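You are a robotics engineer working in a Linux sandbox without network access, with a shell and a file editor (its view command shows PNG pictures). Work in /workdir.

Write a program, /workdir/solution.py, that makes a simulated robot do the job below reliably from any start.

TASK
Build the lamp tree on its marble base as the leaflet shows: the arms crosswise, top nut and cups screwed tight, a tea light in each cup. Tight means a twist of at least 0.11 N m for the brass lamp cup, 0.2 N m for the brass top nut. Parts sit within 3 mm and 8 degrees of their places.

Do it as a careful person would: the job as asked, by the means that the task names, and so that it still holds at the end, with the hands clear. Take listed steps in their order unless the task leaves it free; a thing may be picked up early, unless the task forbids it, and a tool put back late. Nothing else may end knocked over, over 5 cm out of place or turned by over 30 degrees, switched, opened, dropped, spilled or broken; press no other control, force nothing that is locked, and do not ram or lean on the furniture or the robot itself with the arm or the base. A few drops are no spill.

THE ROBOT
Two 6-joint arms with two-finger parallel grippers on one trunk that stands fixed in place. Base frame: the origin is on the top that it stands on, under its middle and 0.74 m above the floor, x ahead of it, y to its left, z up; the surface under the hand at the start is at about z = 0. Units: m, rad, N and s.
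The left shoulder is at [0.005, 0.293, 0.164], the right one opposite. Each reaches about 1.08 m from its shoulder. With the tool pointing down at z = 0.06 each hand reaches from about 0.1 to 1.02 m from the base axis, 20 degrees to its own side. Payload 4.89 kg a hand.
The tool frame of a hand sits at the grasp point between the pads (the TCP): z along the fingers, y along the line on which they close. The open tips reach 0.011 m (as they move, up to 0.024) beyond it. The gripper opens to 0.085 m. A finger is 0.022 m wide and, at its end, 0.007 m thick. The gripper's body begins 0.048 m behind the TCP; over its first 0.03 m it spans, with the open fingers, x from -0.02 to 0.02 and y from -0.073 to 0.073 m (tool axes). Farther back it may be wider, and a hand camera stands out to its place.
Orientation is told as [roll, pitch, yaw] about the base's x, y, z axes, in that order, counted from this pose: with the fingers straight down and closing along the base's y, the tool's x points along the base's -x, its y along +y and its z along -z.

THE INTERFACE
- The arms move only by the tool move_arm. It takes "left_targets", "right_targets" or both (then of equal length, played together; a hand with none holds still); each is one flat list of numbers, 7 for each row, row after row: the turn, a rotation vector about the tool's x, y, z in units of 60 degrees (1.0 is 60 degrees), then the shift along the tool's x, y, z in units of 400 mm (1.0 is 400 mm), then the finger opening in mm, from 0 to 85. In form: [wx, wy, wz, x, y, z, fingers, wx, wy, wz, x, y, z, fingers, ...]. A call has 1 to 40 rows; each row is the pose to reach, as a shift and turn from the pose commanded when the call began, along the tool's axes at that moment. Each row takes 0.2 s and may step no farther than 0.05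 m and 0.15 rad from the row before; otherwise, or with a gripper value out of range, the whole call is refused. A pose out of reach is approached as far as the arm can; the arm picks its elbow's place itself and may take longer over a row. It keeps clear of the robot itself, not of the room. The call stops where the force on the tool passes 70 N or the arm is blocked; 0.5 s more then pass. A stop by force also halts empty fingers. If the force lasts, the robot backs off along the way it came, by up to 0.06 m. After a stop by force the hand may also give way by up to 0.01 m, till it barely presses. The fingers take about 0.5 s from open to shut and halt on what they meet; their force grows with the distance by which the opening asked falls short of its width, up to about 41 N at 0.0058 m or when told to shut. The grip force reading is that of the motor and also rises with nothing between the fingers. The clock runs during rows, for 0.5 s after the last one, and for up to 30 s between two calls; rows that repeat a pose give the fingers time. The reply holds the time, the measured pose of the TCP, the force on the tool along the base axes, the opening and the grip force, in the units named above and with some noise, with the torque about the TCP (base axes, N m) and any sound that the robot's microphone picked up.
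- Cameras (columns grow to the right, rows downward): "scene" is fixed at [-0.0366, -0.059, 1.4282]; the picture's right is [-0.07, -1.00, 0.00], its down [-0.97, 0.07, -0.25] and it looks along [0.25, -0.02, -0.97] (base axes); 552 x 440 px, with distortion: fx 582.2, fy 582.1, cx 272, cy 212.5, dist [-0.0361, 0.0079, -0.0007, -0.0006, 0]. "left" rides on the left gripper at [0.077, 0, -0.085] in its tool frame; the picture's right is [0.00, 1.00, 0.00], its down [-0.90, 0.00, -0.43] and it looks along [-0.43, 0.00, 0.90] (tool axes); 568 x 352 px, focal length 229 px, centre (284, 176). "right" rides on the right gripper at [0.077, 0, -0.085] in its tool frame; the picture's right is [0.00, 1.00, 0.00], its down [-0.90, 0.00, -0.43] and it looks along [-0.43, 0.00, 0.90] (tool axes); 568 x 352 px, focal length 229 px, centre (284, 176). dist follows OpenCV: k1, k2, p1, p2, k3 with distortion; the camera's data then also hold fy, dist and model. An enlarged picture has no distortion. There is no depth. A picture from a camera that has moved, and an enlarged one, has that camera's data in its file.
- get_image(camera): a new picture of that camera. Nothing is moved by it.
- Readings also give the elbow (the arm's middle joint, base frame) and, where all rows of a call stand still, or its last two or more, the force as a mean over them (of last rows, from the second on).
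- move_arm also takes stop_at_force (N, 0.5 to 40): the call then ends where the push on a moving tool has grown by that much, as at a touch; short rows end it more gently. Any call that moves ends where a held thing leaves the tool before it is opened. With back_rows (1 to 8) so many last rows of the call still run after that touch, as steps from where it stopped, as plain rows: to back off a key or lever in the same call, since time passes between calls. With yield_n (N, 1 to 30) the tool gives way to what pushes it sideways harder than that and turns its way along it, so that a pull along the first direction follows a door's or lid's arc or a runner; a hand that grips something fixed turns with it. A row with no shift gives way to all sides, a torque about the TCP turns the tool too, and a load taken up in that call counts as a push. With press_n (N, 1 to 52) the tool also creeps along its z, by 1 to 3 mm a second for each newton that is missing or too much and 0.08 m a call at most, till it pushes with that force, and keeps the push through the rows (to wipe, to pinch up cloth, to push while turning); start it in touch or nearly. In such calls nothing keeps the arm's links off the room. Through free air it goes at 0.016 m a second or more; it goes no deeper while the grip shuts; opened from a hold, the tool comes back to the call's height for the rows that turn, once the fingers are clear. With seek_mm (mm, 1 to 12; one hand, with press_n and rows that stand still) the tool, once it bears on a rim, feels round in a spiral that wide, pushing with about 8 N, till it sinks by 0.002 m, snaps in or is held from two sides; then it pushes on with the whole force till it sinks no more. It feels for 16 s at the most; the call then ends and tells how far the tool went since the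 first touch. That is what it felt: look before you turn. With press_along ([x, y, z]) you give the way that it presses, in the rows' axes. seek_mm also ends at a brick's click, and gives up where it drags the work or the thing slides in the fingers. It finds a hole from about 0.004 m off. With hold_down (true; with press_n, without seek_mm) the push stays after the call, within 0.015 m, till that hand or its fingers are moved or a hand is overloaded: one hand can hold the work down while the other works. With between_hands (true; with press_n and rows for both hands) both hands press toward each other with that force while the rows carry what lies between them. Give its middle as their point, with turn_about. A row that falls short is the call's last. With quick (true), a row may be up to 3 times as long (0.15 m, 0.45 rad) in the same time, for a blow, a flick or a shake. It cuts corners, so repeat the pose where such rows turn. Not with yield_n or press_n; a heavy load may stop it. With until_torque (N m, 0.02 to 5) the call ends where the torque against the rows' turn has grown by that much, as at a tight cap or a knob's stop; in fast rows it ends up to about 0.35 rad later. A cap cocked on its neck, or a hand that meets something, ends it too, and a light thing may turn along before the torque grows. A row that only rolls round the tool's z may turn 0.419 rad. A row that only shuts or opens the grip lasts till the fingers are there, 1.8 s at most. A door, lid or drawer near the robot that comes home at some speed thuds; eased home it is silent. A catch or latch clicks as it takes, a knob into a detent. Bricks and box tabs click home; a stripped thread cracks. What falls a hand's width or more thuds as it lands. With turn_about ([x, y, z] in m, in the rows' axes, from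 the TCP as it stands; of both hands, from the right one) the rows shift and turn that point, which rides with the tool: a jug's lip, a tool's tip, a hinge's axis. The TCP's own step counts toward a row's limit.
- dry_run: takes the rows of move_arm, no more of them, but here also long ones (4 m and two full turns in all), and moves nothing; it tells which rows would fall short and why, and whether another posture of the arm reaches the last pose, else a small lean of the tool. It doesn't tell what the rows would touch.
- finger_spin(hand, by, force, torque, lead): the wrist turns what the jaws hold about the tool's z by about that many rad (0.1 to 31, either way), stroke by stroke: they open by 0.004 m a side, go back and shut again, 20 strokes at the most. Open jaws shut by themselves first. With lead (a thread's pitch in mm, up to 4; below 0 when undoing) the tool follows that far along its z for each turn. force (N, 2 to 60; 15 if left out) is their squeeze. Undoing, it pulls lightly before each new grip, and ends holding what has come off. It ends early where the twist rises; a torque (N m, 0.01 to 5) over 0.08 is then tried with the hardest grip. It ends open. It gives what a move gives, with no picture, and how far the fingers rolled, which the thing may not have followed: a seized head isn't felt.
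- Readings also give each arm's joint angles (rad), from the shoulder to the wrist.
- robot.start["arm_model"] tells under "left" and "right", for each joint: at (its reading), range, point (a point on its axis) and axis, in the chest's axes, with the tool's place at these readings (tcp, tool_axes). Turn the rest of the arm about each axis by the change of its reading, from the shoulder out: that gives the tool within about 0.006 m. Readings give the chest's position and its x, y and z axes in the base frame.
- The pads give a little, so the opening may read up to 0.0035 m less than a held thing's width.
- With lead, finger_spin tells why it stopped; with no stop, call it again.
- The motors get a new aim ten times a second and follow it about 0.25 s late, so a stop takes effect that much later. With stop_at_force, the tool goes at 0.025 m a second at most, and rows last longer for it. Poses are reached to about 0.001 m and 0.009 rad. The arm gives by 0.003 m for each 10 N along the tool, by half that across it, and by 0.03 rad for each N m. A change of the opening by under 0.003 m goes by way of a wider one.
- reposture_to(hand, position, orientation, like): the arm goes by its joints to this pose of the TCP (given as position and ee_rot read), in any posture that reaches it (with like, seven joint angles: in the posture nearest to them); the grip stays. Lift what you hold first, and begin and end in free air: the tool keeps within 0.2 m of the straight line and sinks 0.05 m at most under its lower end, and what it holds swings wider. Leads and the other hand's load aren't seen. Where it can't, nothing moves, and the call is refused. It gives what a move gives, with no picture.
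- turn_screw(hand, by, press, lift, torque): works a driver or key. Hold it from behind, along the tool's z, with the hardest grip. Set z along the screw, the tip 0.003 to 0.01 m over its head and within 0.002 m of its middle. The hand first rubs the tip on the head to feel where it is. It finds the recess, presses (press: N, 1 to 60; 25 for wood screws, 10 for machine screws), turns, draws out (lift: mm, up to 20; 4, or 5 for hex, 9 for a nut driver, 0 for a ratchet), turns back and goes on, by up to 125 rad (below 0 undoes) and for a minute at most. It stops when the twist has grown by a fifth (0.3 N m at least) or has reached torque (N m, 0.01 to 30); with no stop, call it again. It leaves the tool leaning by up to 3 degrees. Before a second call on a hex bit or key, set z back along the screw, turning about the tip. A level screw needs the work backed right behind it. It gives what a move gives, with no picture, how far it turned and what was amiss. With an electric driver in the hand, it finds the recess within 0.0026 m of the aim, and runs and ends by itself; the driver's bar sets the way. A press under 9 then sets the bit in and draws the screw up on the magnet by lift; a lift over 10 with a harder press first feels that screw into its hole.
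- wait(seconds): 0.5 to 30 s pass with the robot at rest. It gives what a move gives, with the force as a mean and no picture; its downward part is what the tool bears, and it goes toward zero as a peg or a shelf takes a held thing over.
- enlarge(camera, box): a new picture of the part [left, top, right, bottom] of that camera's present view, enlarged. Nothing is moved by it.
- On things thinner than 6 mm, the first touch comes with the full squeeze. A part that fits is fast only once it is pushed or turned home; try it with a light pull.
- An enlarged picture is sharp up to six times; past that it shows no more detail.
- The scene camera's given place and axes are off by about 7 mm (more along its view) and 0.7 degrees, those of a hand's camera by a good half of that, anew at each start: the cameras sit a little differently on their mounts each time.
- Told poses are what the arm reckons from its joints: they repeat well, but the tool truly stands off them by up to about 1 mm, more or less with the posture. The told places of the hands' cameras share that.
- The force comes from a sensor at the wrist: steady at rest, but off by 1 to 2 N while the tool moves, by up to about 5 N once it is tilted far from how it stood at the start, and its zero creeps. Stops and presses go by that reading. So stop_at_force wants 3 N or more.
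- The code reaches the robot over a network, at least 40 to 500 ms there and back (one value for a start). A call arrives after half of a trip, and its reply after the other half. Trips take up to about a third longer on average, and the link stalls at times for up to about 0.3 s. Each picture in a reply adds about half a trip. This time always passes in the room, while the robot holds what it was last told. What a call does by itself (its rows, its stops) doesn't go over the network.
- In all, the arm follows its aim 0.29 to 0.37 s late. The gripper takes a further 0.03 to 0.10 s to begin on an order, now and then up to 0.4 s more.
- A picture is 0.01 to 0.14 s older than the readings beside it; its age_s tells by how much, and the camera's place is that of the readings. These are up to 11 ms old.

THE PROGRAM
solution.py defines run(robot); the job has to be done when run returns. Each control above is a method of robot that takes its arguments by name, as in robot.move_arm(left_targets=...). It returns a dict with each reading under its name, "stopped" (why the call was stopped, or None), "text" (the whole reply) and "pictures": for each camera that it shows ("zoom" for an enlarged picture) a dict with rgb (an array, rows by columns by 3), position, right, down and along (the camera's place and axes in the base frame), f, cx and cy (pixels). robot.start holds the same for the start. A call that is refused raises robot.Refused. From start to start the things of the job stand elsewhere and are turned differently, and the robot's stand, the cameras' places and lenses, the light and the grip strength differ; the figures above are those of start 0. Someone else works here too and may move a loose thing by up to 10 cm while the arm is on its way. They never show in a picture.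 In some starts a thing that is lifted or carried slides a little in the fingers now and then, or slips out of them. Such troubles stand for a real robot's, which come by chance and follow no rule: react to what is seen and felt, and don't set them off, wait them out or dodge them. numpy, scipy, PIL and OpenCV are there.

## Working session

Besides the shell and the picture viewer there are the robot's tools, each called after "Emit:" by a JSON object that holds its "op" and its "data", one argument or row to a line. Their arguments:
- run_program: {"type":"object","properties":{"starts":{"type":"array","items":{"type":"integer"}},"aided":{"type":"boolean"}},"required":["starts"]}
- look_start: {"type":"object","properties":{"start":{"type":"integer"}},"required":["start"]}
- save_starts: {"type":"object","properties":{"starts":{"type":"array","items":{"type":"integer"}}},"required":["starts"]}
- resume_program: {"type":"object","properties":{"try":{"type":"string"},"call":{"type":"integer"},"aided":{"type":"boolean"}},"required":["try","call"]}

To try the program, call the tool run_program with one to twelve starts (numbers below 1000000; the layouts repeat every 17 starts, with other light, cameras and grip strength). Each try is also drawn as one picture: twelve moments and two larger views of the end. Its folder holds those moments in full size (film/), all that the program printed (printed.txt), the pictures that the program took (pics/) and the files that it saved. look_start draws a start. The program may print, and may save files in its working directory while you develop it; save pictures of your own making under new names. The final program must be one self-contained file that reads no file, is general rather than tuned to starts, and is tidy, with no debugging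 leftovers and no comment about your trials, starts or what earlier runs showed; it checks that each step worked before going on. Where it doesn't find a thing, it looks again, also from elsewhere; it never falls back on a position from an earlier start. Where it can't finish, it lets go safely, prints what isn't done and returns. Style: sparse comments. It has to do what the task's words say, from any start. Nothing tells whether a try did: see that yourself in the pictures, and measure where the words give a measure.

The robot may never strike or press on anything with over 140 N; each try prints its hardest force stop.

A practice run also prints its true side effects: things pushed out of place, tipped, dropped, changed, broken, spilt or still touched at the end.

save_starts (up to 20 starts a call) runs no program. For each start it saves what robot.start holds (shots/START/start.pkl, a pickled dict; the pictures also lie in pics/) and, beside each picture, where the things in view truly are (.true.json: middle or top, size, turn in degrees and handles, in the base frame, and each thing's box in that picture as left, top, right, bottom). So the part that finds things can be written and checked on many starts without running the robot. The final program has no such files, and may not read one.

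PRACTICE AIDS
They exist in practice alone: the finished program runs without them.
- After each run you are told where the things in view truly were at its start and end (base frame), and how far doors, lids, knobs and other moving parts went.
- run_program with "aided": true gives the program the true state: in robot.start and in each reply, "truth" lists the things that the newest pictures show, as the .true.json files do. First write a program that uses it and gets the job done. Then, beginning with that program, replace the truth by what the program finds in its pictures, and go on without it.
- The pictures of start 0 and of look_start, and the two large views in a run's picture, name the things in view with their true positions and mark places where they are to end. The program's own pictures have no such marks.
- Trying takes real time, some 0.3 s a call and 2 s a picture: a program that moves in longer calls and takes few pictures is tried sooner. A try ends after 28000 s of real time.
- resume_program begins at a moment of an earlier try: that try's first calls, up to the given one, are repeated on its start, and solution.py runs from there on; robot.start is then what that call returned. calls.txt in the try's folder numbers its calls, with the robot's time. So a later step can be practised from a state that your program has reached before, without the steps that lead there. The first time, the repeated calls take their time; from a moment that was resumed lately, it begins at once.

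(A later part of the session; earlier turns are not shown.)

```bash
cd /workdir && cat src/h_table.py src/i_scene.py src/j_hold.py src/k_move.py
```

```text
# ---------------------------------------------------------------- the table and what else stands on it

class Table:
    """A map of where the cameras have seen bare felt, and the obstacles that follow from it."""

    CELL = 0.005
    XS, YS = np.arange(0.0, 1.0, CELL), np.arange(-1.1, 1.1, CELL)
    POINTS = np.dstack(np.broadcast_arrays(XS[:, None], YS, 0.0))

    def __init__(self, arms):
        self.clear()
        feet = [(arm.shoulder * arm.flip)[:2] for arm in arms]
        self.explained = np.any([np.linalg.norm(self.POINTS[..., :2] - foot, axis=2) < 0.1 for foot in feet + [(0, 0)]], 0)
        self.least = min(y for _, y in feet) - 0.115, max(y for _, y in feet) + 0.115, 0.55
        self.bounds, self.prisms = self.least, []

    def clear(self):
        self.felt, self.covered = (np.zeros(self.POINTS.shape[:2], bool) for _ in range(2))

    def add(self, picture):
        pixels = np.round(picture.project(self.POINTS)).astype(int)
        shown = ((pixels >= 0) & (pixels < picture.size)).all(2) & ((self.POINTS - picture.eye) @ picture.axes[:, 2] > 0.05)
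        shown &= np.linalg.norm((self.POINTS - picture.eye)[..., :2], axis=2) < 2 * picture.eye[2]
        columns, rows = np.clip(pixels, 0, picture.size - 1).transpose(2, 0, 1)
        shown &= ~picture.hidden()[rows, columns]
        felt = ndimage.binary_opening(picture.colours == FELT, iterations=2)[rows, columns]
        self.felt |= shown & felt
        self.covered |= shown & ~felt

    def update(self, parts):
        for part in parts:
            self.explained |= gap_to_prisms(self.POINTS + (part.place[2] + 0.005) * UP, np.array(part.prisms()[:1])) < 0.015
        rows = self.felt[(self.XS > 0.2) & (self.XS < 0.5) & self.felt.any(1)]
        if not len(rows):
            return
        right, left = self.YS[rows.argmax(1)], self.YS[::-1][rows[:, ::-1].argmax(1)]
        far = np.where(self.felt.any(0), self.XS[::-1][self.felt[::-1].argmax(0)], 0)
        right, left, back = np.percentile(right, 35), np.percentile(left, 65), np.percentile(far[far > 0], 92)
        self.bounds = min(right, self.least[0]), max(left, self.least[1]), max(back, self.least[2])
        within = (self.YS > right + 0.015) & (self.YS < left - 0.015)
        far = np.maximum(ndimage.median_filter(far, 5), 0.35)
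        self.prisms = self._leaning(far, within & (far < self.bounds[2] - 0.04)) + self._lying(within & (self.XS[:, None] < far - 0.01))

    def _leaning(self, far, blocked):
        """Whatever ends the felt before the back wall is taken to slope up from there."""
        prisms, back = [], self.bounds[2]
        for (run,) in ndimage.find_objects(ndimage.label(blocked)[0]):
            first = run.start
            for last in range(run.start, run.stop):
                if last + 1 == run.stop or np.ptp(far[first:last + 2]) > 0.011:
                    front, low, high = far[first:last + 1].min(), self.YS[first], self.YS[last]
                    prisms.append(prism(((front + back) / 2, (low + high) / 2), ((back - front) / 2, (high - low + self.CELL) / 2),
                                        high=0.28, slope=1.45))
                    first = last + 1
        return prisms

    def _lying(self, area):
        mask = cv2.morphologyEx((area & self.covered & ~self.felt & ~self.explained).astype(np.uint8), cv2.MORPH_OPEN, np.ones((3, 3)))
        prisms = []
        for outline in cv2.findContours(mask, cv2.RETR_EXTERNAL, cv2.CHAIN_APPROX_SIMPLE)[0]:
            middle, sides, angle = cv2.minAreaRect(self.POINTS[outline[:, 0, 1], outline[:, 0, 0], :2].astype(np.float32))
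            prisms.append(prism(middle, np.divide(sides, 2), np.radians(angle), radius=self.CELL, high=0.035))
        return prisms

    def bare(self, places, radius):
        """Whether the felt was seen free this far round each place."""
        room = ndimage.distance_transform_edt(np.pad(self.felt, 1))[1:-1, 1:-1] * self.CELL
        cells = np.round((places[:, :2] - self.POINTS[0, 0, :2]) / self.CELL).astype(int)
        return room[tuple(np.clip(cells, 0, np.array(room.shape) - 1).T)] > radius


# ---------------------------------------------------------------- what is where

COUNT = {"red bead": 1, "long arm": 1, "green bead": 1, "short arm": 1, "top nut": 1, "cup": 4, "tea light": 4}
CONVINCING = 0.57


def match(picture, part, doubt, covers):
    """Fits a part that lies on its own; tells how well edges and colours then agree with it (0 to 1)."""
    support = fit([part], [picture], doubt, covers)
    return likeness(picture, part, picture.hidden(covers)) * np.sqrt(support)


class Scene:
    """The tree, base first, and the loose parts, as last seen."""

    def __init__(self, arms):
        self.table, self.tree, self.loose = Table(arms), [], []
        self.tree_lost, self.last_seen, self.quarter = True, {}, None

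    def finished_tree(self):
        """The tree as it will stand, as far as that is decided."""
        if self.quarter is None:
            return self.tree
        return self.tree + [seat.stand_in() for seat in planned_seats(self.tree[0], self.quarter)[len(self.tree) - 1:]]

    def lying(self, kind):
        return [part for part in self.loose if part.kind == kind]

    def missing(self):
        present = [part.kind for part in self.tree + self.loose]
        return [kind for kind, count in COUNT.items() if present.count(kind) < count]

    def forget(self, part):
        self.loose.remove(part)
        self.last_seen[part.kind] = part.place

    def look(self, hand, for_loose=True):
        """Brings all that the hand's camera shows up to date; returns the picture."""
        picture = hand.picture()
        self.table.add(picture)
        if self.tree_lost or bare_share(picture, self.tree[0], picture.hidden(self.tree[1:])) > 0.04:
            self._find_tree(hand, picture)
        hidden = picture.hidden(self.tree)
        for part in [part for part in self.loose if bare_share(picture, part, hidden) > 0.45]:
            self.forget(part)
        for kind in self.missing() * for_loose:
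            self._find_loose(hand, picture, kind)
        self.table.update(self.tree + self.loose)
        return picture

    def _find_tree(self, hand, picture):
        self.tree_lost = True
        guess = slab_guess(picture, picture.hidden())
        if guess is None:
            return
        zoom, trials = hand.picture(guess.surroundings(0.03)), []
        for quarters in range(4 if len(self.tree) > 2 else 1):
            tree = [part.copy() for part in self.tree or [guess]]
            spin = wrap(heading(guess.frame) - heading(tree[0].frame), np.pi / 2) + quarters * np.pi / 2
            move_together(tree, guess.place - tree[0].place, spin * UP)
            support = fit(tree, [zoom], [0.014, 0.014, 0, 0, 0, 0.07])
            trials.append((likeness(zoom, tree[0], zoom.hidden(tree[1:])) * np.sqrt(support) - 0.01 * abs(spin), tree))
        merit, tree = max(trials, key=lambda trial: trial[0])
        if merit > 0.4:
            self.tree, self.tree_lost = self.tree or tree, False
            for part, found in zip(self.tree, tree):
                part.place, part.frame = found.place, found.frame

    def _find_loose(self, hand, picture, kind):
        hidden, found = picture.hidden(self.tree + self.loose), []
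        room = COUNT[kind] - [part.kind for part in self.tree + self.loose + picture.held].count(kind)
        for part in guesses(picture, kind, hidden) if room else ():
            if not in_full_view(picture, part, hidden) or likeness(picture, part, hidden) < 0.4:
                continue
            zoom = hand.picture(part.surroundings(0.02))
            found.append((match(zoom, part, [0.012, 0.012, 0.002, 0, 0, 0.06], self.tree + self.loose), part))
            part.place[2] = 0
        found.sort(key=lambda entry: -entry[0])
        self.loose += [part for merit, part in found[:room] if merit > CONVINCING]

    def refine(self, hand, part):
        """Measures a loose part from close by; forgets it if it isn't there."""
        others = [other for other in self.tree + self.loose if other is not part]
        zoom = hand.picture(part.surroundings(0.014))
        match(zoom, part, [0.008, 0.008, 0.004, 0, 0, 0.04], others)
        part.place = zoom.eye + (part.place - zoom.eye) * zoom.eye[2] / (zoom.eye[2] - part.place[2])
        if match(zoom, part, [0.001, 0.001, 0, 0, 0, 0.01], others) < CONVINCING:
            self.forget(part)
        return part in self.loose


# ---------------------------------------------------------------- holds and seats

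class Hold:
    """How the fingers take an upright part: they touch it at a height, at some depth behind their tips."""

    def __init__(self, kind, height, depth, tilt=0.0, along=0.0, aside=0.0):
        self.kind, self.tilt = kind, tilt
        self.touch = np.array([along, 0, height])
        self.foot = tool_frame(0.0, tilt) @ [aside, 0, fingertip(WIDTH[kind]) - depth] - self.touch

    def poses(self, place, yaws):
        """The hand's poses for the part with its foot at that place."""
        return np.c_[place - about_z(yaws) @ self.foot, yaws, np.full(len(yaws), self.tilt)]

    def pose(self, place, yaw):
        return self.poses(place, [yaw])[0]


# The beads and the long arm are held so that the post passes beside the hand.
FITTING_HOLD = {hold.kind: hold for hold in (
    Hold("red bead", 0.02, 0.0085, tilt=-0.95), Hold("green bead", 0.0275, 0.0135, tilt=-0.69),
    Hold("long arm", 0.009, 0.005, tilt=0.15, along=-0.044), Hold("short arm", 0.008, 0.0057),
    Hold("top nut", 0.008, 0.005), Hold("cup", 0.017, 0.009), Hold("tea light", 0.0145, 0.004))}


def shifting_holds(kind):
    """Holds that serve to bring a part to a better place, the most upright first."""
    height = {"red bead": 0.02, "green bead": 0.0275, "cup": 0.017, "tea light": 0.012}.get(kind, 0.011)
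    for tilt, along in product((0, -0.3, 0.3, -0.6, 0.6, -0.9, 0.9), (0, -0.045, 0.045) if kind in BAR_REACH else (0,)):
        depth = min(0.012, (height - 0.003 - 0.007 * abs(np.sin(tilt))) / np.cos(tilt))
        yield Hold(kind, height, depth, tilt, along, 0.004 * np.sign(tilt))


Thread = namedtuple("Thread", "pitch length needed ample step")
THREAD = {"top nut": Thread(0.00125, 0.0075, 0.2, 0.33, 0.07), "cup": Thread(0.001, 0.0035, 0.11, 0.24, 0.035)}
POST_LEVELS = {"red bead": 0.032, "long arm": 0.072, "green bead": 0.087, "short arm": 0.142, "top nut": 0.157}
ALL_YAWS = np.arange(-np.pi, np.pi, np.pi / 24)


class Seat:
    """Where a part belongs: on which guide (the post, a stud or a cup), and how deep below that guide's top."""

    def __init__(self, kind, guide, height, depth, along=0.0, yaws=None):
        self.kind, self.guide, self.height, self.depth, self.along, self.turns = kind, guide, height, depth, along, yaws
        self.standing_out = THREAD[kind].length if kind in THREAD else 0.0
        self.clear = max(depth, HEIGHT[kind]) + 0.03
        self.part, self.tried = None, False

    @property
    def place(self):
        return np.r_[self.guide.at([self.along, 0, 0])[:2], self.height]

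    @property
    def entry(self):
        return self.place + self.depth * UP

    @property
    def yaws(self):
        return ALL_YAWS if self.turns is None else heading(self.guide.frame) + np.array(self.turns)

    def ring(self, radius):
        """Points round the guide's top."""
        rim = about_z(np.arange(8) * np.pi / 4) @ [radius, 0, 0]
        return np.vstack([self.entry + rim + 0.001 * UP, self.entry + rim - 0.007 * UP])

    def stand_in(self):
        return Part(self.kind, self.place, about_z(self.yaws[0]))


def on_post(kind, base, quarter):
    """quarter tells along which of the slab's edges the long arm runs."""
    turns = np.pi / 2 * (quarter + (kind == "short arm")) + np.array([0, np.pi]) if kind in BAR_REACH else None
    return Seat(kind, base, POST_LEVELS[kind], TIP_TOP - POST_LEVELS[kind], yaws=turns)


def on_stud(arm, side):
    return Seat("cup", arm, arm.place[2] + BAR_TOP, HEIGHT[arm.kind] - BAR_TOP, side * (BAR_REACH[arm.kind] - STUD_INSET))


def in_cup(cup):
    return Seat("tea light", cup, cup.place[2] + CUP_FLOOR, HEIGHT["cup"] - CUP_FLOOR)


def planned_seats(base, quarter):
    """All seats in the leaflet's order, with stand-ins for their guides."""
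    posts = [on_post(kind, base, quarter) for kind in POST_LEVELS]
    studs = [on_stud(seat.stand_in(), side) for seat in posts if seat.kind in BAR_REACH for side in (-1, 1)]
    return posts + studs + [in_cup(seat.stand_in()) for seat in studs]


# ---------------------------------------------------------------- getting about and searching

CRUISE = 0.265


class Mover:
    """Moves one hand at a time while the other rests aloft."""

    def __init__(self, robot):
        self.rig = Rig(robot)
        self.hands = list(self.rig.hands.values())
        self.scene = Scene([hand.arm for hand in self.hands])
        self.rests = {}
        self.choose_rests()

    def choose_rests(self):
        table = self.scene.table
        prisms = table.prisms + [prism for part in self.scene.finished_tree() for prism in part.prisms()]
        for hand in self.hands:
            poses = np.array([[0.33, -y * hand.arm.flip[1], 0.55, 0, 0] for y in np.arange(0.48, 0.1, -0.02)])
            slack = Space(hand.arm, hand_balls(WIDE_OPEN), prisms, MAST, table.bounds).slack(poses)
            self.rests[hand] = poses[np.argmax(np.minimum(slack, 0.025))]

    def space(self, hand, tool_balls, parts, other_balls=None):
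        """The room among those parts; unless told otherwise, the other arm is taken to be at rest."""
        if other_balls is None:
            rest = self.rests[hand.other]
            other_balls = hand.other.arm.balls(rest[:3], tool_frame(*rest[3:]), WIDE_OPEN)
        table = self.scene.table
        prisms = table.prisms + [prism for part in parts for prism in part.prisms()]
        return Space(hand.arm, tool_balls, prisms, np.vstack([MAST, other_balls]), table.bounds)

    def present_space(self, hand, other_balls=None):
        tool_balls = np.vstack([hand_balls(hand.width)] + ([hand.load.balls()] if hand.load else []))
        return self.space(hand, tool_balls, self.scene.tree + self.scene.loose, other_balls)

    def raised(self, hand, pose, top=CRUISE):
        """The pose lifted toward that height as far as there is room."""
        poses = between(pose, np.r_[pose[:2], max(pose[2], top), pose[3:]])
        own, *slack = self.present_space(hand).slack(np.vstack([pose, poses]))
        return np.vstack([pose, poses[np.logical_and.accumulate(slack >= np.clip(own - 0.002, -0.05, 0.008))]])[-1]

    def _way(self, hand, start, goal):
        space, rest = self.present_space(hand, hand.other.balls()), self.rests[hand]
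        for wanted in (0.018, 0.008):
            corners = space.route(start, goal, wanted)
            if corners:
                return corners
        back = space.route(start, rest, 0.006)
        forth = back and space.route(back[-1], goal, 0.006)
        if not forth:
            raise NoWay(f"the {hand.name} arm has no clear way")
        return back + forth

    def _move(self, hand, goal):
        """Long ways lead over the top of the tree, wherever it may stand by then."""
        far = np.linalg.norm(goal[:2] - hand.pose[:2]) > 0.13 or abs(wrap(goal[3] - hand.pose[3])) > 0.8
        for aim in [self.raised(hand, hand.pose), self.raised(hand, goal)] * int(far) + [goal]:
            last = hand.pose
            if np.abs(wrap(aim - last)).max() > 0.004:
                for corner in self._way(hand, last, aim):
                    hand.go(corner, corner[3] - last[3])
                    last = corner

    def rest(self, hand):
        if np.linalg.norm(hand.pose[:3] - self.rests[hand][:3]) > 0.01:
            self._move(hand, self.rests[hand])

    def travel(self, hand, goal):
        self.choose_rests()
        self.rest(hand.other)
        self._move(hand, goal)

    def viewpoint(self, hand, poses, points, covers=()):
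        """Among the free poses, the first that shows the points about as well as any; or None."""
        best, most = None, 0.4
        for pose in poses[self.present_space(hand).slack(poses) > 0.01]:
            share = hand.view(pose).shows(points, covers).mean()
            if share > most + 0.1:
                best, most = pose, share
            if most > 0.9:
                break
        return best

    def search(self, found, near=None, views=12, for_loose=True):
        """Looks from one place after another, wherever most is still unseen, until found() holds."""
        if found():
            return True
        right, left, back = self.scene.table.bounds
        spots = np.array(list(product(np.arange(0.08, back, 0.04), np.arange(right + 0.02, left, 0.04), [0.02])))
        unseen = np.ones(len(spots)) if near is None else 0.05 + np.exp(-((spots - near) ** 2).sum(1) / 0.15 ** 2)
        poses = np.array(list(product((0.22, 0.33, 0.44), np.arange(right + 0.1, left - 0.1, 0.13), [0.38], (0, -1.7, 1.7), [-0.3])))
        options = []
        for hand in [hand for hand in self.hands if not hand.other.load]:
            for pose in poses[self.present_space(hand).slack(poses) > 0.02]:
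                view = hand.view(pose)
                options.append((hand, pose, view.shows(spots) & (np.linalg.norm((spots - view.eye)[:, :2], axis=1) < 0.3)))
        for _ in range(min(views, len(options))):
            gains = [(unseen @ shown) / (1 + np.linalg.norm(hand.pose[:3] - pose[:3])) for hand, pose, shown in options]
            hand, pose, shown = options.pop(int(np.argmax(gains)))
            self.travel(hand, pose)
            self.scene.look(hand, for_loose)
            unseen[shown] *= 0.2
            if found():
                return True
        return False

    def find_tree(self, for_loose=True):
        near = self.scene.tree[0].place if self.scene.tree else None
        if not self.search(lambda: not self.scene.tree_lost, near, for_loose=for_loose):
            raise Trouble("the marble base was not found")

    def overlook(self, hand, for_loose):
        self.travel(hand, np.array([0.33, -0.25 * hand.arm.flip[1], 0.42, 0, -0.3]))
        self.scene.look(hand, for_loose)

    def calibrate(self, hand):
        offsets = sorted(product(np.arange(-0.15, 0.16, 0.05), np.arange(-0.15, 0.16, 0.05), (0, 0.4, -0.4)),
                         key=lambda offset: np.hypot(*offset[:2]) + 0.1 * abs(offset[2]))
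        for attempt in range(4):
            self.find_tree(for_loose=False)
            base, pictures = self.scene.tree[0], []
            mount = hand.camera.place, hand.camera.axes
            for yaw in (-2, 0, 2):
                poses = np.array([[*base.place[:2] + (x, y), 0.27 + 0.02 * attempt, yaw + swing, 0] for x, y, swing in offsets])
                pose = self.viewpoint(hand, poses, base.at(SHAPES["base"][0].rings[2]) + 0.003 * UP)
                if pose is not None:
                    self.travel(hand, pose)
                    pictures.append(hand.picture(base.surroundings(0.02)))
            if pictures and calibrate(base, pictures) > 0.7:
                return
            hand.camera.place, hand.camera.axes = mount
            self.scene.tree_lost = True
        raise Trouble(f"the {hand.name} camera could not be calibrated")

    def survey(self):
        """Finds the base, calibrates both cameras on it, then maps the table and the parts."""
        first = max(self.hands, key=lambda hand: -hand.pose[1] * hand.arm.flip[1])
        for hand in (first.other, first):
            hand.grip(WIDE_OPEN)
            self.overlook(hand, for_loose=False)
        self.calibrate(first)
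        self.calibrate(first.other)
        self.scene.table.clear()
        for hand in (first.other, first):
            self.overlook(hand, for_loose=True)
        self.search(lambda: not self.scene.missing(), views=6)
        self.choose_rests()
```

```bash
cd /workdir && cat src/l_handle.py
```

```text
# ---------------------------------------------------------------- picking up and putting down

HOVER, PICK_PLAY, RELEASE_PLAY = 0.06, 0.016, 0.009
TIGHT, ROOMY = 0.003, 0.012
SIDE_GIVE = 0.00015  # metres for each newton
Approach = namedtuple("Approach", "room yaw swing")


class Handler(Mover):
    def __init__(self, robot):
        super().__init__(robot)
        self.dead_ends = set()

    def room_above(self, hand, hold, place, yaws, play, parts, rise=HOVER):
        """For each yaw, the least clearance on the way straight down to the place."""
        heights = np.linspace(0, rise, int(rise / 0.035) + 2)
        poses = np.vstack([hold.poses(place + height * UP, yaws) for height in heights])
        return self.space(hand, hand_balls(WIDTH[hold.kind] + play), parts).slack(poses).reshape(len(heights), -1).min(0)

    @staticmethod
    def best_yaw(hand, yaws, rooms, swing=0.0):
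        best = np.argmax(np.minimum(rooms, ROOMY) + 0.02 * np.minimum(rooms, 0.03) - 0.0003 * abs(wrap(yaws - hand.pose[3])))
        return Approach(min(rooms[best], ROOMY), yaws[best], swing)

    def pick_approach(self, hand, part, hold, rises=(CRUISE, HOVER), tree=None):
        """The best yaw for taking a part, with the way above it free for the first of the rises that allows one."""
        yaws = heading(part.frame) + np.array([0, np.pi]) if part.kind in BAR_REACH else ALL_YAWS
        others = [other for other in (tree or self.scene.tree) + self.scene.loose if other is not part]
        for rise in rises:
            approach = self.best_yaw(hand, yaws, self.room_above(hand, hold, part.place, yaws, PICK_PLAY, others, rise))
            if approach.room > TIGHT:
                break
        return approach._replace(room=-1) if (hand, hold.tilt, part) in self.dead_ends else approach

    def come_over(self, hand, part, hold):
        """Returns the yaw at which the hand then hovers, or None if the part isn't where it can be taken so."""
        scene, yaw = self.scene, self.pick_approach(hand, part, hold).yaw
        self.travel(hand, self.raised(hand, hold.pose(part.place + HOVER * UP, yaw)))
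        scene.look(hand)
        for _ in range(3):
            approach, expected = self.pick_approach(hand, part, hold), part.place
            if part not in scene.loose or scene.tree_lost or approach.room <= TIGHT:
                break
            self.travel(hand, hold.pose(expected + HOVER * UP, approach.yaw))
            if scene.refine(hand, part) and np.linalg.norm(part.place - expected) < 0.004:
                return approach.yaw + (wrap(heading(part.frame) - approach.yaw, np.pi) if part.kind in BAR_REACH else 0)
        return None

    @staticmethod
    def reach_down(hand, hold, place, yaw):
        """Brings the open fingers straight down round a part."""
        target, frame = hold.pose(place, yaw)[:3], tool_frame(yaw, hold.tilt)
        hand.align(np.r_[target[:2], hand.pose[2]], frame)
        if hand.shift(target - hand.tool[0], step=0.004, stop_at_force=5):
            raise Trouble(f"the fingers met something beside the {hold.kind}")
        hand.align(target, frame)

    def pick(self, hand, part, hold):
        """Returns False if the part turns out not to lie where it can be taken so."""
        hand.grip(WIDTH[part.kind] + PICK_PLAY)
        try:
            yaw = self.come_over(hand, part, hold)
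        except NoWay:
            self.dead_ends.add((hand, hold.tilt, part))
            return False
        if yaw is None:
            return False
        self.scene.forget(part)
        self.reach_down(hand, hold, part.place, yaw)
        hand.grip(0.0)
        if not hand.grips(part.kind):
            raise Trouble(f"the fingers missed the {part.kind}")
        hand.load = Load(Part(part.kind, part.place, about_z(yaw)), hold, hand.tool)
        pose = hand.pose
        hand.shift(max(self.raised(hand, pose, pose[2] + HOVER)[2] - pose[2], 0.01) * UP)
        return True

    def inspect(self, hand):
        """Measures how the load sits in the fingers; returns whether the picture shows that clearly."""
        load = hand.load
        part, frame = load.part(hand.tool), hand.tool[1]
        zoom = hand.picture(part.surroundings(0.008))
        zoom.held, trials = [], []
        for shift, nod, lean in ((0.0015, 0.02, 0.004), (0.005, 0.1, 0.004), (0.012, 0.3, 0.004), (0.005, 0.1, 0.12)):
            trial = part.copy()
            doubt = [shift, 0.0004, shift, lean, nod, lean]
            support = fit([trial], [zoom], doubt, axes=frame, pivot=part.at(load.hold.touch))
            trials.append((support - 10 * np.linalg.norm(trial.place - part.place) - 0.4 * lean, support, trial))
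        _, support, part = max(trials, key=lambda trial: trial[0])
        if support > 0.5:
            load.note(part, hand.tool)
        return support > 0.5

    def lower(self, hand, height, depth):
        """Lets the load down toward that height, giving way to what guides it over the given depth.

        Returns how far above that height it comes to rest.
        """
        unloaded, jams = hand.force(), 0
        gap = hand.load.part(hand.tool).place[2] - height
        while jams < 4:
            if 0.012 < gap < depth - 0.016:
                way, step = min(gap - 0.006, 0.05), 0.004
            else:
                way, step = np.clip(gap + 0.003, 0.003, 0.022), 0.001
            stopped = hand.shift(-way * UP, step=step, stop_at_force=4 + jams)
            push = hand.force() - unloaded
            gap = hand.load.part(hand.tool).place[2] - height
            if gap < 0.0018 and (stopped or push[2] > 2):
                break
            if gap < -0.007:
                raise Trouble(f"the {hand.load.kind} found nothing to rest on")
            jams += bool(stopped)
            if stopped or np.linalg.norm(push[:2]) > 1:
                hand.shift(SIDE_GIVE * np.r_[push[:2], 2 * max(push[2], 0)])
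        return gap

    def let_go(self, hand, kind, rise):
        hand.load = None
        hand.grip(WIDTH[kind] + RELEASE_PLAY)
        hand.shift(rise * UP)

    def free_spot(self, hand, hold, takers):
        """A place and yaw at which the hand can stand a part so that one of the takers can pick it up for fitting."""
        table, parts = self.scene.table, self.scene.finished_tree() + self.scene.loose
        prisms = np.array(table.prisms + [prism for part in parts for prism in part.prisms()])
        prisms[:, 6] = 0
        places = table.POINTS[24::5, ::5].reshape(-1, 3)
        places = places[table.bare(places, 0.035)]
        gaps = gap_to_prisms(places, prisms)
        cost = np.linalg.norm(places[:, :2] - hand.pose[:2], axis=1) - 4 * np.minimum(gaps, 0.07) + 2 * np.maximum(0.3 - places[:, 0], 0)
        outline = about_z(ALL_YAWS) @ Part(hold.kind, np.zeros(3)).balls()[:, :3].T * [[1], [1], [0]]
        order = np.argsort(cost)
        for place in places[np.r_[order[:150:3], order[150::9]]]:
            points = (place + outline.transpose(0, 2, 1)).reshape(-1, 3)
            free = table.bare(points, 0.024) & (gap_to_prisms(points, prisms) > 0.035)
            rooms = np.where(free.reshape(len(ALL_YAWS), -1).all(1), 1.0, -1.0)
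            if rooms.max() > 0:
                rooms = np.minimum(rooms, self.room_above(hand, hold, place, ALL_YAWS, RELEASE_PLAY, parts, CRUISE))
            if rooms.max() > 0.01 and takers:
                fitting = FITTING_HOLD[hold.kind]
                again = np.max([self.room_above(taker, fitting, place, ALL_YAWS, PICK_PLAY, parts, CRUISE) for taker in takers], 0)
                either_way = np.maximum(again, np.roll(again, len(again) // 2))
                rooms = np.minimum(rooms, either_way if hold.kind in BAR_REACH else again.max())
            if rooms.max() > 0.01:
                return place, self.best_yaw(hand, ALL_YAWS, rooms).yaw
        return None

    def set_down(self, hand, takers=()):
        load, checked = hand.load, None
        for _ in range(4):
            spot = self.free_spot(hand, load.hold, takers) or self.free_spot(hand, load.hold, ())
            if spot is None:
                raise Trouble(f"there is no free place for the {load.kind}")
            if checked is not None and np.linalg.norm(spot[0] - checked) < 0.06:
                break
            self.travel(hand, self.raised(hand, load.hold.pose(spot[0] + HOVER * UP, spot[1])))
            self.scene.look(hand)
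            checked = spot[0]
        place, yaw = spot
        self.travel(hand, load.hold.pose(place + HOVER * UP, yaw))
        self.inspect(hand)
        hand.align(*load.tool_for(place + 0.02 * UP, yaw))
        self.lower(hand, 0.0, 0.0)
        self.scene.loose.append(Part(load.kind, place, about_z(yaw)))
        self.let_go(hand, load.kind, HOVER)

    def bring_nearer(self, parts, takers):
        """Moves one of some like parts to where a taker can pick it up for fitting; False if no hand can."""
        for rise, least in ((CRUISE, 0.008), (HOVER, TIGHT)):
            for hold, hand in product(shifting_holds(parts[0].kind), self.hands):
                part = next((part for part in parts if self.pick_approach(hand, part, hold, [rise]).room > least), None)
                if part and self.free_spot(hand, hold, takers):
                    if self.pick(hand, part, hold):
                        self.set_down(hand, takers)
                    return True
        return False

    def rescue(self):
        """Brings nearer the parts that the finished tree would put out of reach."""
        def within_reach(part, tree):
            return any(self.pick_approach(hand, part, hold, [HOVER], tree).room > TIGHT
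                       for hold, hand in product(shifting_holds(part.kind), self.hands))

        for _ in range(len(self.scene.loose)):
            stranded = (part for part in list(self.scene.loose) if not within_reach(part, self.scene.finished_tree()))
            if not any(self.bring_nearer([part], self.hands) for part in stranded):
                return
```

```bash
cd /workdir && cat src/m_build.py src/z_run.py; cat dev/dbg.py dev/r2.py dev/mk.sh dev/ed.py
```

```text
# ---------------------------------------------------------------- the job

SNUG = 0.12  # N m


class Builder(Handler):
    def __init__(self, robot):
        super().__init__(robot)
        self.done = []

    def around(self, seat, tree=None):
        """What the hand has to keep clear of at a seat: all but the part and the one it rests on."""
        beneath = seat.place - 0.004 * UP
        return [part for part in (tree or self.scene.tree) + self.scene.loose
                if part is not seat.part and (part.kind == "base" or gap_to_prisms(beneath, np.array(part.prisms())) > 0)]

    def seat_approach(self, hand, seat, tree=None):
        """The best yaw for fitting a part; for a thread also how far the hand can swing round it."""
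        rooms = self.room_above(hand, FITTING_HOLD[seat.kind], seat.place, seat.yaws, RELEASE_PLAY, self.around(seat, tree), seat.clear)
        for steps in (18, 15, 12, 10, 8, 6, 4, 2) if seat.kind in THREAD else (0,):
            swing = 2 * steps * (ALL_YAWS[1] - ALL_YAWS[0])
            approach = self.best_yaw(hand, seat.yaws, ndimage.minimum_filter1d(rooms, 2 * steps + 1, mode="wrap"), swing)
            if approach.room > 0.007:
                break
        return approach

    def fitters(self, seat):
        """The hands that get at the seat, with their approaches."""
        self.find_tree()
        approaches = {hand: self.seat_approach(hand, seat) for hand in self.hands}
        approaches = {hand: approach for hand, approach in approaches.items() if approach.room > TIGHT}
        if not approaches:
            raise Trouble(f"no hand can reach the place of the {seat.kind}")
        return approaches

    def fetch(self, seat):
        """Picks up a part for the seat with a hand that can fit it there; returns that hand."""
        scene, hold = self.scene, FITTING_HOLD[seat.kind]

        def best_choice(rise):
            choices = []
            for (hand, at_seat), part in product(fitters.items(), scene.lying(seat.kind)):
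                room = self.pick_approach(hand, part, hold, [rise]).room
                merit = room + at_seat.room + 0.001 * at_seat.swing - 0.003 * np.linalg.norm(hand.pose[:3] - part.place)
                if room > TIGHT:
                    choices.append((merit, hand, part))
            return max(choices, key=lambda choice: choice[0])[1:] if choices else None

        for _ in range(8):
            if not self.search(lambda: scene.lying(seat.kind), scene.last_seen.get(seat.kind)):
                raise Trouble(f"no {seat.kind} was found")
            fitters = self.fitters(seat)
            choice = best_choice(CRUISE)
            if choice is None and self.bring_nearer(scene.lying(seat.kind), list(fitters)):
                continue
            choice = choice or best_choice(HOVER)
            if choice is None:
                raise Trouble(f"no hand can get at the {seat.kind}")
            if self.pick(*choice, hold):
                return choice[0]
        raise Trouble(f"the {seat.kind} could not be picked up")

    def top_view(self, hand, yaw, tilt):
        """A pose over the tree from which the camera sees the marble slab."""
        base = self.scene.tree[0]
        offsets = sorted(product((0, 0.05, -0.05, 0.1, -0.1, 0.15, -0.15), repeat=2), key=np.linalg.norm)
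        outline = [[x, y, SLAB_TOP] for x, y in product(np.linspace(-SLAB_HALF, SLAB_HALF, 5), repeat=2) if max(abs(x), abs(y)) > 0.05]
        for lean, swing in product((tilt, -0.3), (0, 0.5, -0.5, 1, -1, 1.7, -1.7, 2.5, -2.5)):
            poses = np.array([[*base.place[:2] + offset, CRUISE + 0.01, yaw + swing, lean] for offset in offsets])
            pose = self.viewpoint(hand, poses, base.at(outline), self.scene.tree[1:])
            if pose is not None:
                return pose
        raise Trouble("the marble base can't be seen")

    def side_views(self, hand, seat, yaw):
        """Up to two poses beside the one for fitting, from which the camera sees the guide's top past the load."""
        offsets = sorted(product((0.02, 0.04, 0, -0.02, -0.04, 0.06), (0.04, 0.025, 0.055, 0.07, 0), (0.03, 0.06, 0.1)),
                         key=lambda offset: abs(offset[1] - 0.04) + offset[2] + 0.4 * abs(offset[0] - 0.02))
        points = seat.ring(0.024 if seat.guide.kind == "cup" else 0.012)
        covers, views = [part for part in self.scene.tree if part is not seat.guide], []
        for swing, side in product((0, 0.4, -0.4, 0.9, -0.9), (MIRROR, 1)):
            places = seat.entry + (side * np.array(offsets)) @ about_z(yaw + swing).T
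            poses = np.array([FITTING_HOLD[seat.kind].pose(place, yaw + swing) for place in places])
            pose = self.viewpoint(hand, poses, points, covers)
            if pose is not None and all(np.linalg.norm(hand.view(pose).eye - hand.view(view).eye) > 0.035 for view in views):
                views.append(pose)
            if len(views) == 2:
                break
        return views

    def come_over_tree(self, hand, seat):
        """Sees from above where the tree stands now; returns the approach, or None if this hand can't get to the seat."""
        scene = self.scene
        for _ in range(5):
            approach, expected = self.fitters(seat).get(hand), seat.place
            if approach is None:
                return None
            self.travel(hand, self.top_view(hand, approach.yaw, FITTING_HOLD[seat.kind].tilt))
            picture = scene.look(hand)
            if not scene.tree_lost and np.linalg.norm(seat.place - expected) < 0.005:
                fit(scene.tree, [picture], [0.007, 0.007, 0, 0, 0, 0.04])
                return approach
        raise Trouble("the tree can't be made out")

    def aim(self, hand, seat):
        """Measures the seat's guide from two sides; returns the approach, or None if this hand can't get there."""
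        scene, guide = self.scene, seat.guide
        for _ in range(3):
            approach, zooms = self.come_over_tree(hand, seat), []
            if approach is None:
                return None
            for pose in self.side_views(hand, seat, approach.yaw):
                self.travel(hand, pose)
                zooms.append(hand.picture(seat.ring(0.034)))
            if not zooms:
                return None
            level, covers = guide.place[2], [part for part in scene.tree if part is not guide]
            doubt = [0.004, 0.004, 0.001 * (len(zooms) > 1), 0, 0, 0.03 if guide.kind in BAR_REACH else 0.003]
            support = fit([guide], zooms, doubt, covers, pivot=seat.entry)
            guide.place[2] = level
            if support > 0.45:
                return approach._replace(yaw=seat.yaws[np.argmin(abs(wrap(seat.yaws - approach.yaw)))])
            scene.tree_lost = True
        raise Trouble(f"the place of the {seat.kind} was not found")

    def put(self, hand, seat):
        """Brings the load onto its seat and lets go of it; returns False if it has to be taken anew for that."""
        approach, load = self.aim(hand, seat), hand.load
        if approach is None:
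            return False
        self.travel(hand, load.hold.pose(seat.entry + 0.028 * UP, approach.yaw))
        if not self.inspect(hand):
            return False
        place, frame = load.tool_for(seat.entry + 0.004 * UP, approach.yaw)
        way = place - np.outer(np.linspace(0, seat.depth + 0.004, 8), UP)
        space = self.space(hand, hand_balls(WIDTH[seat.kind] + RELEASE_PLAY), self.around(seat))
        if space.slack_at(way, np.tile(frame, (len(way), 1, 1))).min() < 0:
            return False
        seat.tried, depth = True, seat.depth - seat.standing_out
        hand.align(place, frame)
        if self.lower(hand, seat.height + seat.standing_out, depth) > min(0.005, 0.6 * depth):
            raise Trouble(f"the {seat.kind} jammed on its way down")
        if seat.kind in THREAD:
            hand.twist(approach.swing / 2, seat.place, THREAD[seat.kind].pitch, until_torque=SNUG)
        self.let_go(hand, seat.kind, seat.clear)
        return True

    def seated(self, hand, seat):
        """The part as the camera shows it on its seat, or None."""
        part = seat.stand_in()
        part.place[2] += seat.standing_out / 2
        zoom = hand.picture(part.surroundings(0.012))
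        doubt = [0.0015, 0.0015, 0.004 + seat.standing_out / 2, 0, 0, 0.05 * (seat.kind in BAR_REACH)]
        support = fit([part], [zoom], doubt, [other for other in self.scene.tree if other is not seat.part])
        return part if support > 0.5 and filling(zoom, part, zoom.hidden()) > 0.45 else None

    def look_at_seat(self, seat):
        """Looks from two heights whether the part is on its seat; returns a hand that then hovers there, and the part."""
        fitters = self.fitters(seat)
        hand = max(fitters, key=lambda hand: fitters[hand].swing - np.linalg.norm(hand.pose[:3] - seat.place))
        hand.grip(WIDTH[seat.kind] + RELEASE_PLAY)
        approach = self.come_over_tree(hand, seat)
        if approach is None:
            raise Trouble(f"the place of the {seat.kind} is out of reach")
        pose = FITTING_HOLD[seat.kind].pose(seat.place + seat.clear * UP, approach.yaw)
        for view in (self.raised(hand, pose, pose[2] + 0.04), pose):
            self.travel(hand, view)
            part = self.seated(hand, seat)
            if part:
                break
        return hand, part

    def mount(self, seat, anew):
        """Gets a part onto its seat; returns the hand, which then hovers over it. With anew, a held part is first set down."""
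        for hand in self.hands:
            if hand.load and (anew or hand.load.hold is not FITTING_HOLD[seat.kind]):
                self.set_down(hand, self.hands)
        hand, part = next((hand for hand in self.hands if hand.load), None), None
        if hand is None and seat.tried:
            hand, part = self.look_at_seat(seat)
            seat.tried = part is not None
        for _ in range(4):
            if part:
                break
            if hand is None or not hand.load:
                self.rescue()
                hand = self.fetch(seat)
            if not self.put(hand, seat):
                self.set_down(hand, list(self.fitters(seat)))
            elif (part := self.seated(hand, seat)) is None:
                break
        if part is None:
            raise Trouble(f"the {seat.kind} is not in its place")
        part.place[2] = seat.height
        seat.part = part
        self.scene.tree.append(part)
        return hand

    @staticmethod
    def tighten(hand, seat, end, felt):
        """Turns on in small steps with the hardest grip, adding each twist to felt; returns whether the part is tight.

        Fingers that slip round it before the twist is ample are turned on for a while, which works it tighter.
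        """
        thread, unloaded = THREAD[seat.kind], hand.torque()
        hand.grip(0.0)
        while hand.rolled + thread.step < end:
            if hand.twist(thread.step, seat.place):
                raise Trouble(f"the hand was stopped at the {seat.kind}")
            felt.append(hand.read("ft_torque")[2] - unloaded)
            if felt[-1] > thread.ample and hand.torque() - unloaded > thread.ample:
                return True
            if len(felt) * thread.step > 3 and np.percentile(felt, 80) > 1.1 * thread.needed:
                return True
            if len(felt) * thread.step > 0.6 and max(felt) < SNUG - 0.03:
                felt.clear()
                break
        return False

    def fasten(self, hand, seat):
        """Turns the part down its thread, stroke by stroke, until it is tight."""
        thread, hold, width = THREAD[seat.kind], FITTING_HOLD[seat.kind], WIDTH[seat.kind]
        approach = self.seat_approach(hand, seat)
        yaw = approach.yaw + approach.swing / 2
        self.travel(hand, hold.pose(seat.place + seat.clear * UP, yaw))
        self.reach_down(hand, hold, seat.place, yaw)
        first, left = hand.rolled, 2 * np.pi * thread.length / thread.pitch
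        snug, felt = False, []
        while left > -25:
            if snug or felt:
                if self.tighten(hand, seat, first + approach.swing, felt):
                    break
                snug = False
            else:
                hand.grip(width - 0.0035)
                if not hand.grips(seat.kind) or hand.read("grasp_force") < 5:
                    raise Trouble(f"the {seat.kind} is not between the fingers")
                snug = hand.twist(approach.swing, seat.place, thread.pitch, until_torque=SNUG) or left < 0
            left -= max(hand.rolled - first, 0.2)
            hand.grip(width + RELEASE_PLAY)
            hand.roll(first - hand.rolled)
            hand.align(hold.pose(seat.place, yaw)[:3], tool_frame(yaw, 0.0))
        else:
            raise Trouble(f"the {seat.kind} turns without getting tight")
        self.let_go(hand, seat.kind, seat.clear)
        part = self.seated(hand, seat)
        if part is None or part.place[2] > seat.height + 0.003:
            raise Trouble(f"the {seat.kind} is tight but not down on its seat")

    def get_clear(self):
        """After a mishap: lifts the hands straight out of where they are."""
        for hand in sorted(self.hands, key=lambda hand: hand.pose[2]):
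            if hand.load and not hand.grips(hand.load.kind):
                self.scene.last_seen[hand.load.kind] = hand.load.part(hand.tool).place * [1, 1, 0]
                hand.load = None
            if not hand.load and hand.asked < min(hand.width + 0.002, WIDE_OPEN):
                hand.grip(min(hand.width + RELEASE_PLAY, WIDE_OPEN))
            rise = self.raised(hand, hand.pose)[2] - hand.pose[2]
            if rise > 0.005:
                hand.shift(rise * UP, step=0.005, stop_at_force=10)

    def persist(self, step, tries=7):
        """Does a step, going at it again after each mishap; the step is told how many there were."""
        for mishaps in range(tries):
            try:
                if mishaps:
                    self.get_clear()
                return step(mishaps)
            except Trouble as trouble:
                if mishaps == tries - 1:
                    raise
                print(f"{trouble}; trying again")

    def install(self, seat):
        def step(mishaps):
            if seat.part and not (found := self.look_at_seat(seat))[1]:
                self.scene.tree.remove(seat.part)
                seat.part, seat.tried = None, False
            hand = found[0] if seat.part else self.mount(seat, anew=mishaps % 2 == 0)
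            if seat.kind in THREAD:
                self.fasten(hand, seat)

        self.persist(step)
        self.done.append(seat.kind)
        return seat.part

    def best_quarter(self):
        """Which way the long arm should point so that the hands get at both arms and all four studs."""
        merits = []
        for quarter in (0, 1):
            tree, approaches = list(self.scene.tree), []
            for seat in planned_seats(tree[0], quarter)[1:9]:
                approaches.append([self.seat_approach(hand, seat, tree) for hand in self.hands])
                tree.append(seat.stand_in())
            rooms = [max(min(approach.room, 0.006) for approach in pair) for pair in approaches]
            swings = [max(approach.swing * (approach.room > TIGHT) for approach in pair) for pair in approaches[4:]]
            merits.append((min(rooms), min(swings), sum(swings)))
        return int(merits[1] > merits[0])

    def build(self):
        scene = self.scene
        self.persist(lambda mishaps: self.survey(), tries=3)
        for kind in POST_LEVELS:
            if kind == "long arm":
                scene.quarter = self.best_quarter()
            self.install(on_post(kind, scene.tree[0], scene.quarter))
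        arms = [part for part in scene.tree if part.kind in BAR_REACH]
        cups = [self.install(on_stud(arm, side)) for arm, side in product(arms, (-1, 1))]
        for cup in cups:
            self.install(in_cup(cup))

    def withdraw(self):
        """Sets down what is still held and takes both hands up to rest."""
        self.get_clear()
        for hand in sorted(self.hands, key=lambda hand: hand.load is None):
            if hand.load:
                self.set_down(hand)
            self.rest(hand)


def run(robot):
    builder = Builder(robot)
    try:
        builder.build()
        print("The lamp tree is finished.")
    except Trouble as trouble:
        lacking = [f"{count - builder.done.count(kind)} x {kind}" for kind, count in COUNT.items() if builder.done.count(kind) < count]
        print(f"Giving up: {trouble}. Not done: {', '.join(lacking)}.")
    try:
        builder.persist(lambda mishaps: builder.withdraw(), tries=3)
    except Trouble as trouble:
        print(f"The hands are not clear: {trouble}.")


# ======== dev only
import pickle,time,traceback
np.set_printoptions(precision=4,suppress=True,linewidth=200)
NAMES={'marble lamp base':'base','long lamp arm':'long arm','short lamp arm':'short arm','brass top nut':'top nut','brass lamp cup':'cup'}
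class D: truth=[]; log=[]; rig=None; calls=0; pics=0; verbose=False; scene=None; npic=0; keep=True
_TR=open('trace.txt','w')
def P(*a): print(f"[{D.rig.reading['clock'] if D.rig else 0:6.1f} c{D.calls} p{D.npic}]",*a,file=_TR,flush=True)
def true_near(part):
    T=[t for t in D.truth if NAMES.get(t['name'],t['name'])==part.kind]
    if not T: return 'no truth'
    c=part.at([0,0,HEIGHT[part.kind]/2]); t=min(T,key=lambda t:np.linalg.norm(t['centre']-c))
    y=f" dyaw {np.degrees(wrap(heading(part.frame)-np.radians(t['yaw']),np.pi/2)):.1f}" if part.kind in('base','long arm','short arm') else ''
    return f"err {np.round((c-t['centre'])*1000,1)} tilt {t['tilt']}/{np.degrees(np.arccos(min(1,part.frame[2,2]))):.1f}{y}"
class Spy:
    def __init__(s,r): s._r=r; s.start=r.start; s.Refused=r.Refused
    def __getattr__(s,k):
        f=getattr(s._r,k)
        def g(**kw):
            r=f(**kw); D.calls+=1
            if r.get('pictures'):
                D.npic+=1
                if 'truth' in r: D.truth=r['truth']
            if k=='move_arm':
                h='left' if 'left_targets' in kw else 'right'
                ex=[l for l in r['text'].split('\n') if not l.startswith(('left','right','chest','clock','stops so')) and l.strip()]
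                if D.verbose or r['stopped'] or any('sound' in l.lower() or 'hear' in l.lower() for l in ex):
                    P('   mv',h,len(kw[h+'_targets'])//7,{a:b for a,b in kw.items() if 'targets' not in a},r[h+'_position'],r[h+'_ee_rot'],'F',r[h+'_ft_force'],'T',r[h+'_ft_torque'],'w',r[h+'_grip_width'],r[h+'_grasp_force'],'|',r['stopped'],'|',' / '.join(ex)[:200])
            elif k=='wait' and D.verbose:
                h=D.verbose
                P('   wt',r[h+'_position'],r[h+'_ee_rot'],'F',r[h+'_ft_force'],'T',r[h+'_ft_torque'],'w',r[h+'_grip_width'],r[h+'_grasp_force'])
            return r
        return g
_Rig_init=Rig.__init__
def _ri(s,robot): _Rig_init(s,robot); D.rig=s
Rig.__init__=_ri
_Pic_init=Picture.__init__
def _pi(s,data,camera,place,balls,held):
    _Pic_init(s,data,camera,place,balls,held); s.n=D.npic
    if D.keep: D.log.append(dict(n=D.npic,data={k:(cv2.imencode('.png',v)[1] if k=='rgb' else v) for k,v in data.items()},cam=dict(camera.__dict__),place=place,balls=balls,held=[(p.kind,p.place,p.frame) for p in held],truth=D.truth,
        tree=[(p.kind,p.place.copy(),p.frame.copy()) for p in (D.scene.tree if D.scene else [])],loose=[(p.kind,p.place.copy(),p.frame.copy()) for p in (D.scene.loose if D.scene else [])],fits=[]))
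Picture.__init__=_pi
_Scene_init=Scene.__init__
def _si(s,a): _Scene_init(s,a); D.scene=s
Scene.__init__=_si
_fit=fit
def fit(parts,pictures,doubt,covers=(),axes=np.eye(3),pivot=None,camera_doubt=(0,)*6):
    before=[(p.kind,p.place.copy(),p.frame.copy()) for p in parts]; t=time.process_time()
    r=_fit(parts,pictures,doubt,covers,axes,pivot,camera_doubt)
    if D.keep: D.log[-1]['fits'].append(dict(before=before,after=[(p.kind,p.place.copy(),p.frame.copy()) for p in parts],pics=[p.n for p in pictures],doubt=doubt,covers=[(p.kind,p.place.copy(),p.frame.copy()) for p in covers],axes=axes,pivot=pivot,support=r))
    P(f"  fit {parts[0].kind}x{len(parts)} pics{[p.n for p in pictures]} sup {r:.2f} at {parts[0].place} moved {np.round((parts[0].place-before[0][1])*1000,1)}",true_near(parts[0]),f'{time.process_time()-t:.1f}s')
    return r
_match=match
def match(picture,part,doubt,covers):
    r=_match(picture,part,doubt,covers); P(f'    match {part.kind} {r:.2f}'); return r
_forget=Scene.forget
def _fg(s,part): P('  forget',part.kind,part.place,true_near(part)); _forget(s,part)
Scene.forget=_fg
def trace(cls,name,res=False):
    f=getattr(cls,name)
    def show(a): return a.name if isinstance(a,Hand) else f'{a.kind}@{a.place}' if isinstance(a,(Part,Seat)) else f'hold{a.tilt}' if isinstance(a,Hold) else [show(x) for x in a] if isinstance(a,(tuple,list)) else '' if callable(a) else np.round(a,3) if isinstance(a,float) else a
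    def g(s,*a,**k):
        P(name,*[show(x) for x in a]); r=f(s,*a,**k)
        if res: P('  ->',name,show(r))
        return r
    setattr(cls,name,g)
def finish():
    pickle.dump(dict(log=D.log,table=(D.scene.table.felt,D.scene.table.covered,D.scene.table.prisms,D.scene.table.bounds)),open('log.pkl','wb'))
    P('cpu',time.process_time())
for n in ('calibrate','search'): trace(Mover,n)
for n in ('pick','inspect','free_spot','set_down','bring_nearer','lower'): trace(Handler,n,True)
for n in ('install','aim','put','fasten','seated','look_at_seat','best_quarter'): trace(Builder,n,True)
def loud(cls,name,static=False):
    f=getattr(cls,name)
    def g(s,hand,*a,**k):
        old=D.verbose; D.verbose=hand.name
        try: return f(hand,*a,**k) if static else f(s,hand,*a,**k)
        finally: D.verbose=old
    setattr(cls,name,g)
loud(Handler,'lower')
_tg=Builder.tighten
def tg(hand,seat,end,felt):
    n=len(felt); keep=list(felt)
    class L(list):
        def clear(s): P('   cleared',np.round(s,2).tolist()); list.clear(s)
    l=L(felt); r=_tg(hand,seat,end,l); felt[:]=l
    P('  tighten',seat.kind,r,'grip',hand.read('grasp_force'),'F',hand.read('ft_force'),np.round(l[n:],2).tolist()); return r
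Builder.tighten=staticmethod(tg)
_tw=Hand.twist
def tw(s,angle,axis,lead=0.0,step=0.14,**o):
    a=s.rolled; r=_tw(s,angle,axis,lead,step,**o)
    if lead: P(f'  stroke {angle:.2f} went {s.rolled-a:.2f}','grip',s.read('grasp_force'),'F',s.read('ft_force'),'T',s.read('ft_torque')[2],bool(r))
    return r
Hand.twist=tw
def dump_truth(tag):
    r=D.rig.robot.get_image(camera='scene')
    for t in r.get('truth',[]):
        if t['name'] in NAMES or t['name'] in SHAPES: P('   T',tag,t['name'],t['centre'],'tilt',t.get('tilt'),'yaw',t.get('yaw'))
class Abort(Exception): pass
_ps=Builder.persist; D.troubles=0
def ps(s,step,tries=7):
    def st(m):
        if m: dump_truth('after')
        try: return step(m)
        except Trouble as t:
            P('TROUBLE',t,[f.name for f in traceback.extract_tb(t.__traceback__)][1:],[(h.name,h.pose,h.width) for h in s.hands]); D.troubles+=1
            if D.troubles>9: raise Abort()
            raise
    return _ps(s,st,tries)
Builder.persist=ps
_mv=Rig.move
def mv(s,a):
    if s.reading['clock']>3600: raise Abort()
    return _mv(s,a)
Rig.move=mv
_run=run
def run(robot):
    try: _run(Spy(robot))
    except Exception: P(traceback.format_exc()); print(traceback.format_exc()[-300:])
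    print('clock',D.rig.reading['clock'])
    finish()
#!/bin/bash
cat /workdir/src/[a-z]_*.py "$@" > /workdir/solution.py
def sub(f,a,b,n=1):
    f='/workdir/'+f; s=open(f).read(); assert a in s,(f,a); open(f,'w').write(s.replace(a,b,n))
```

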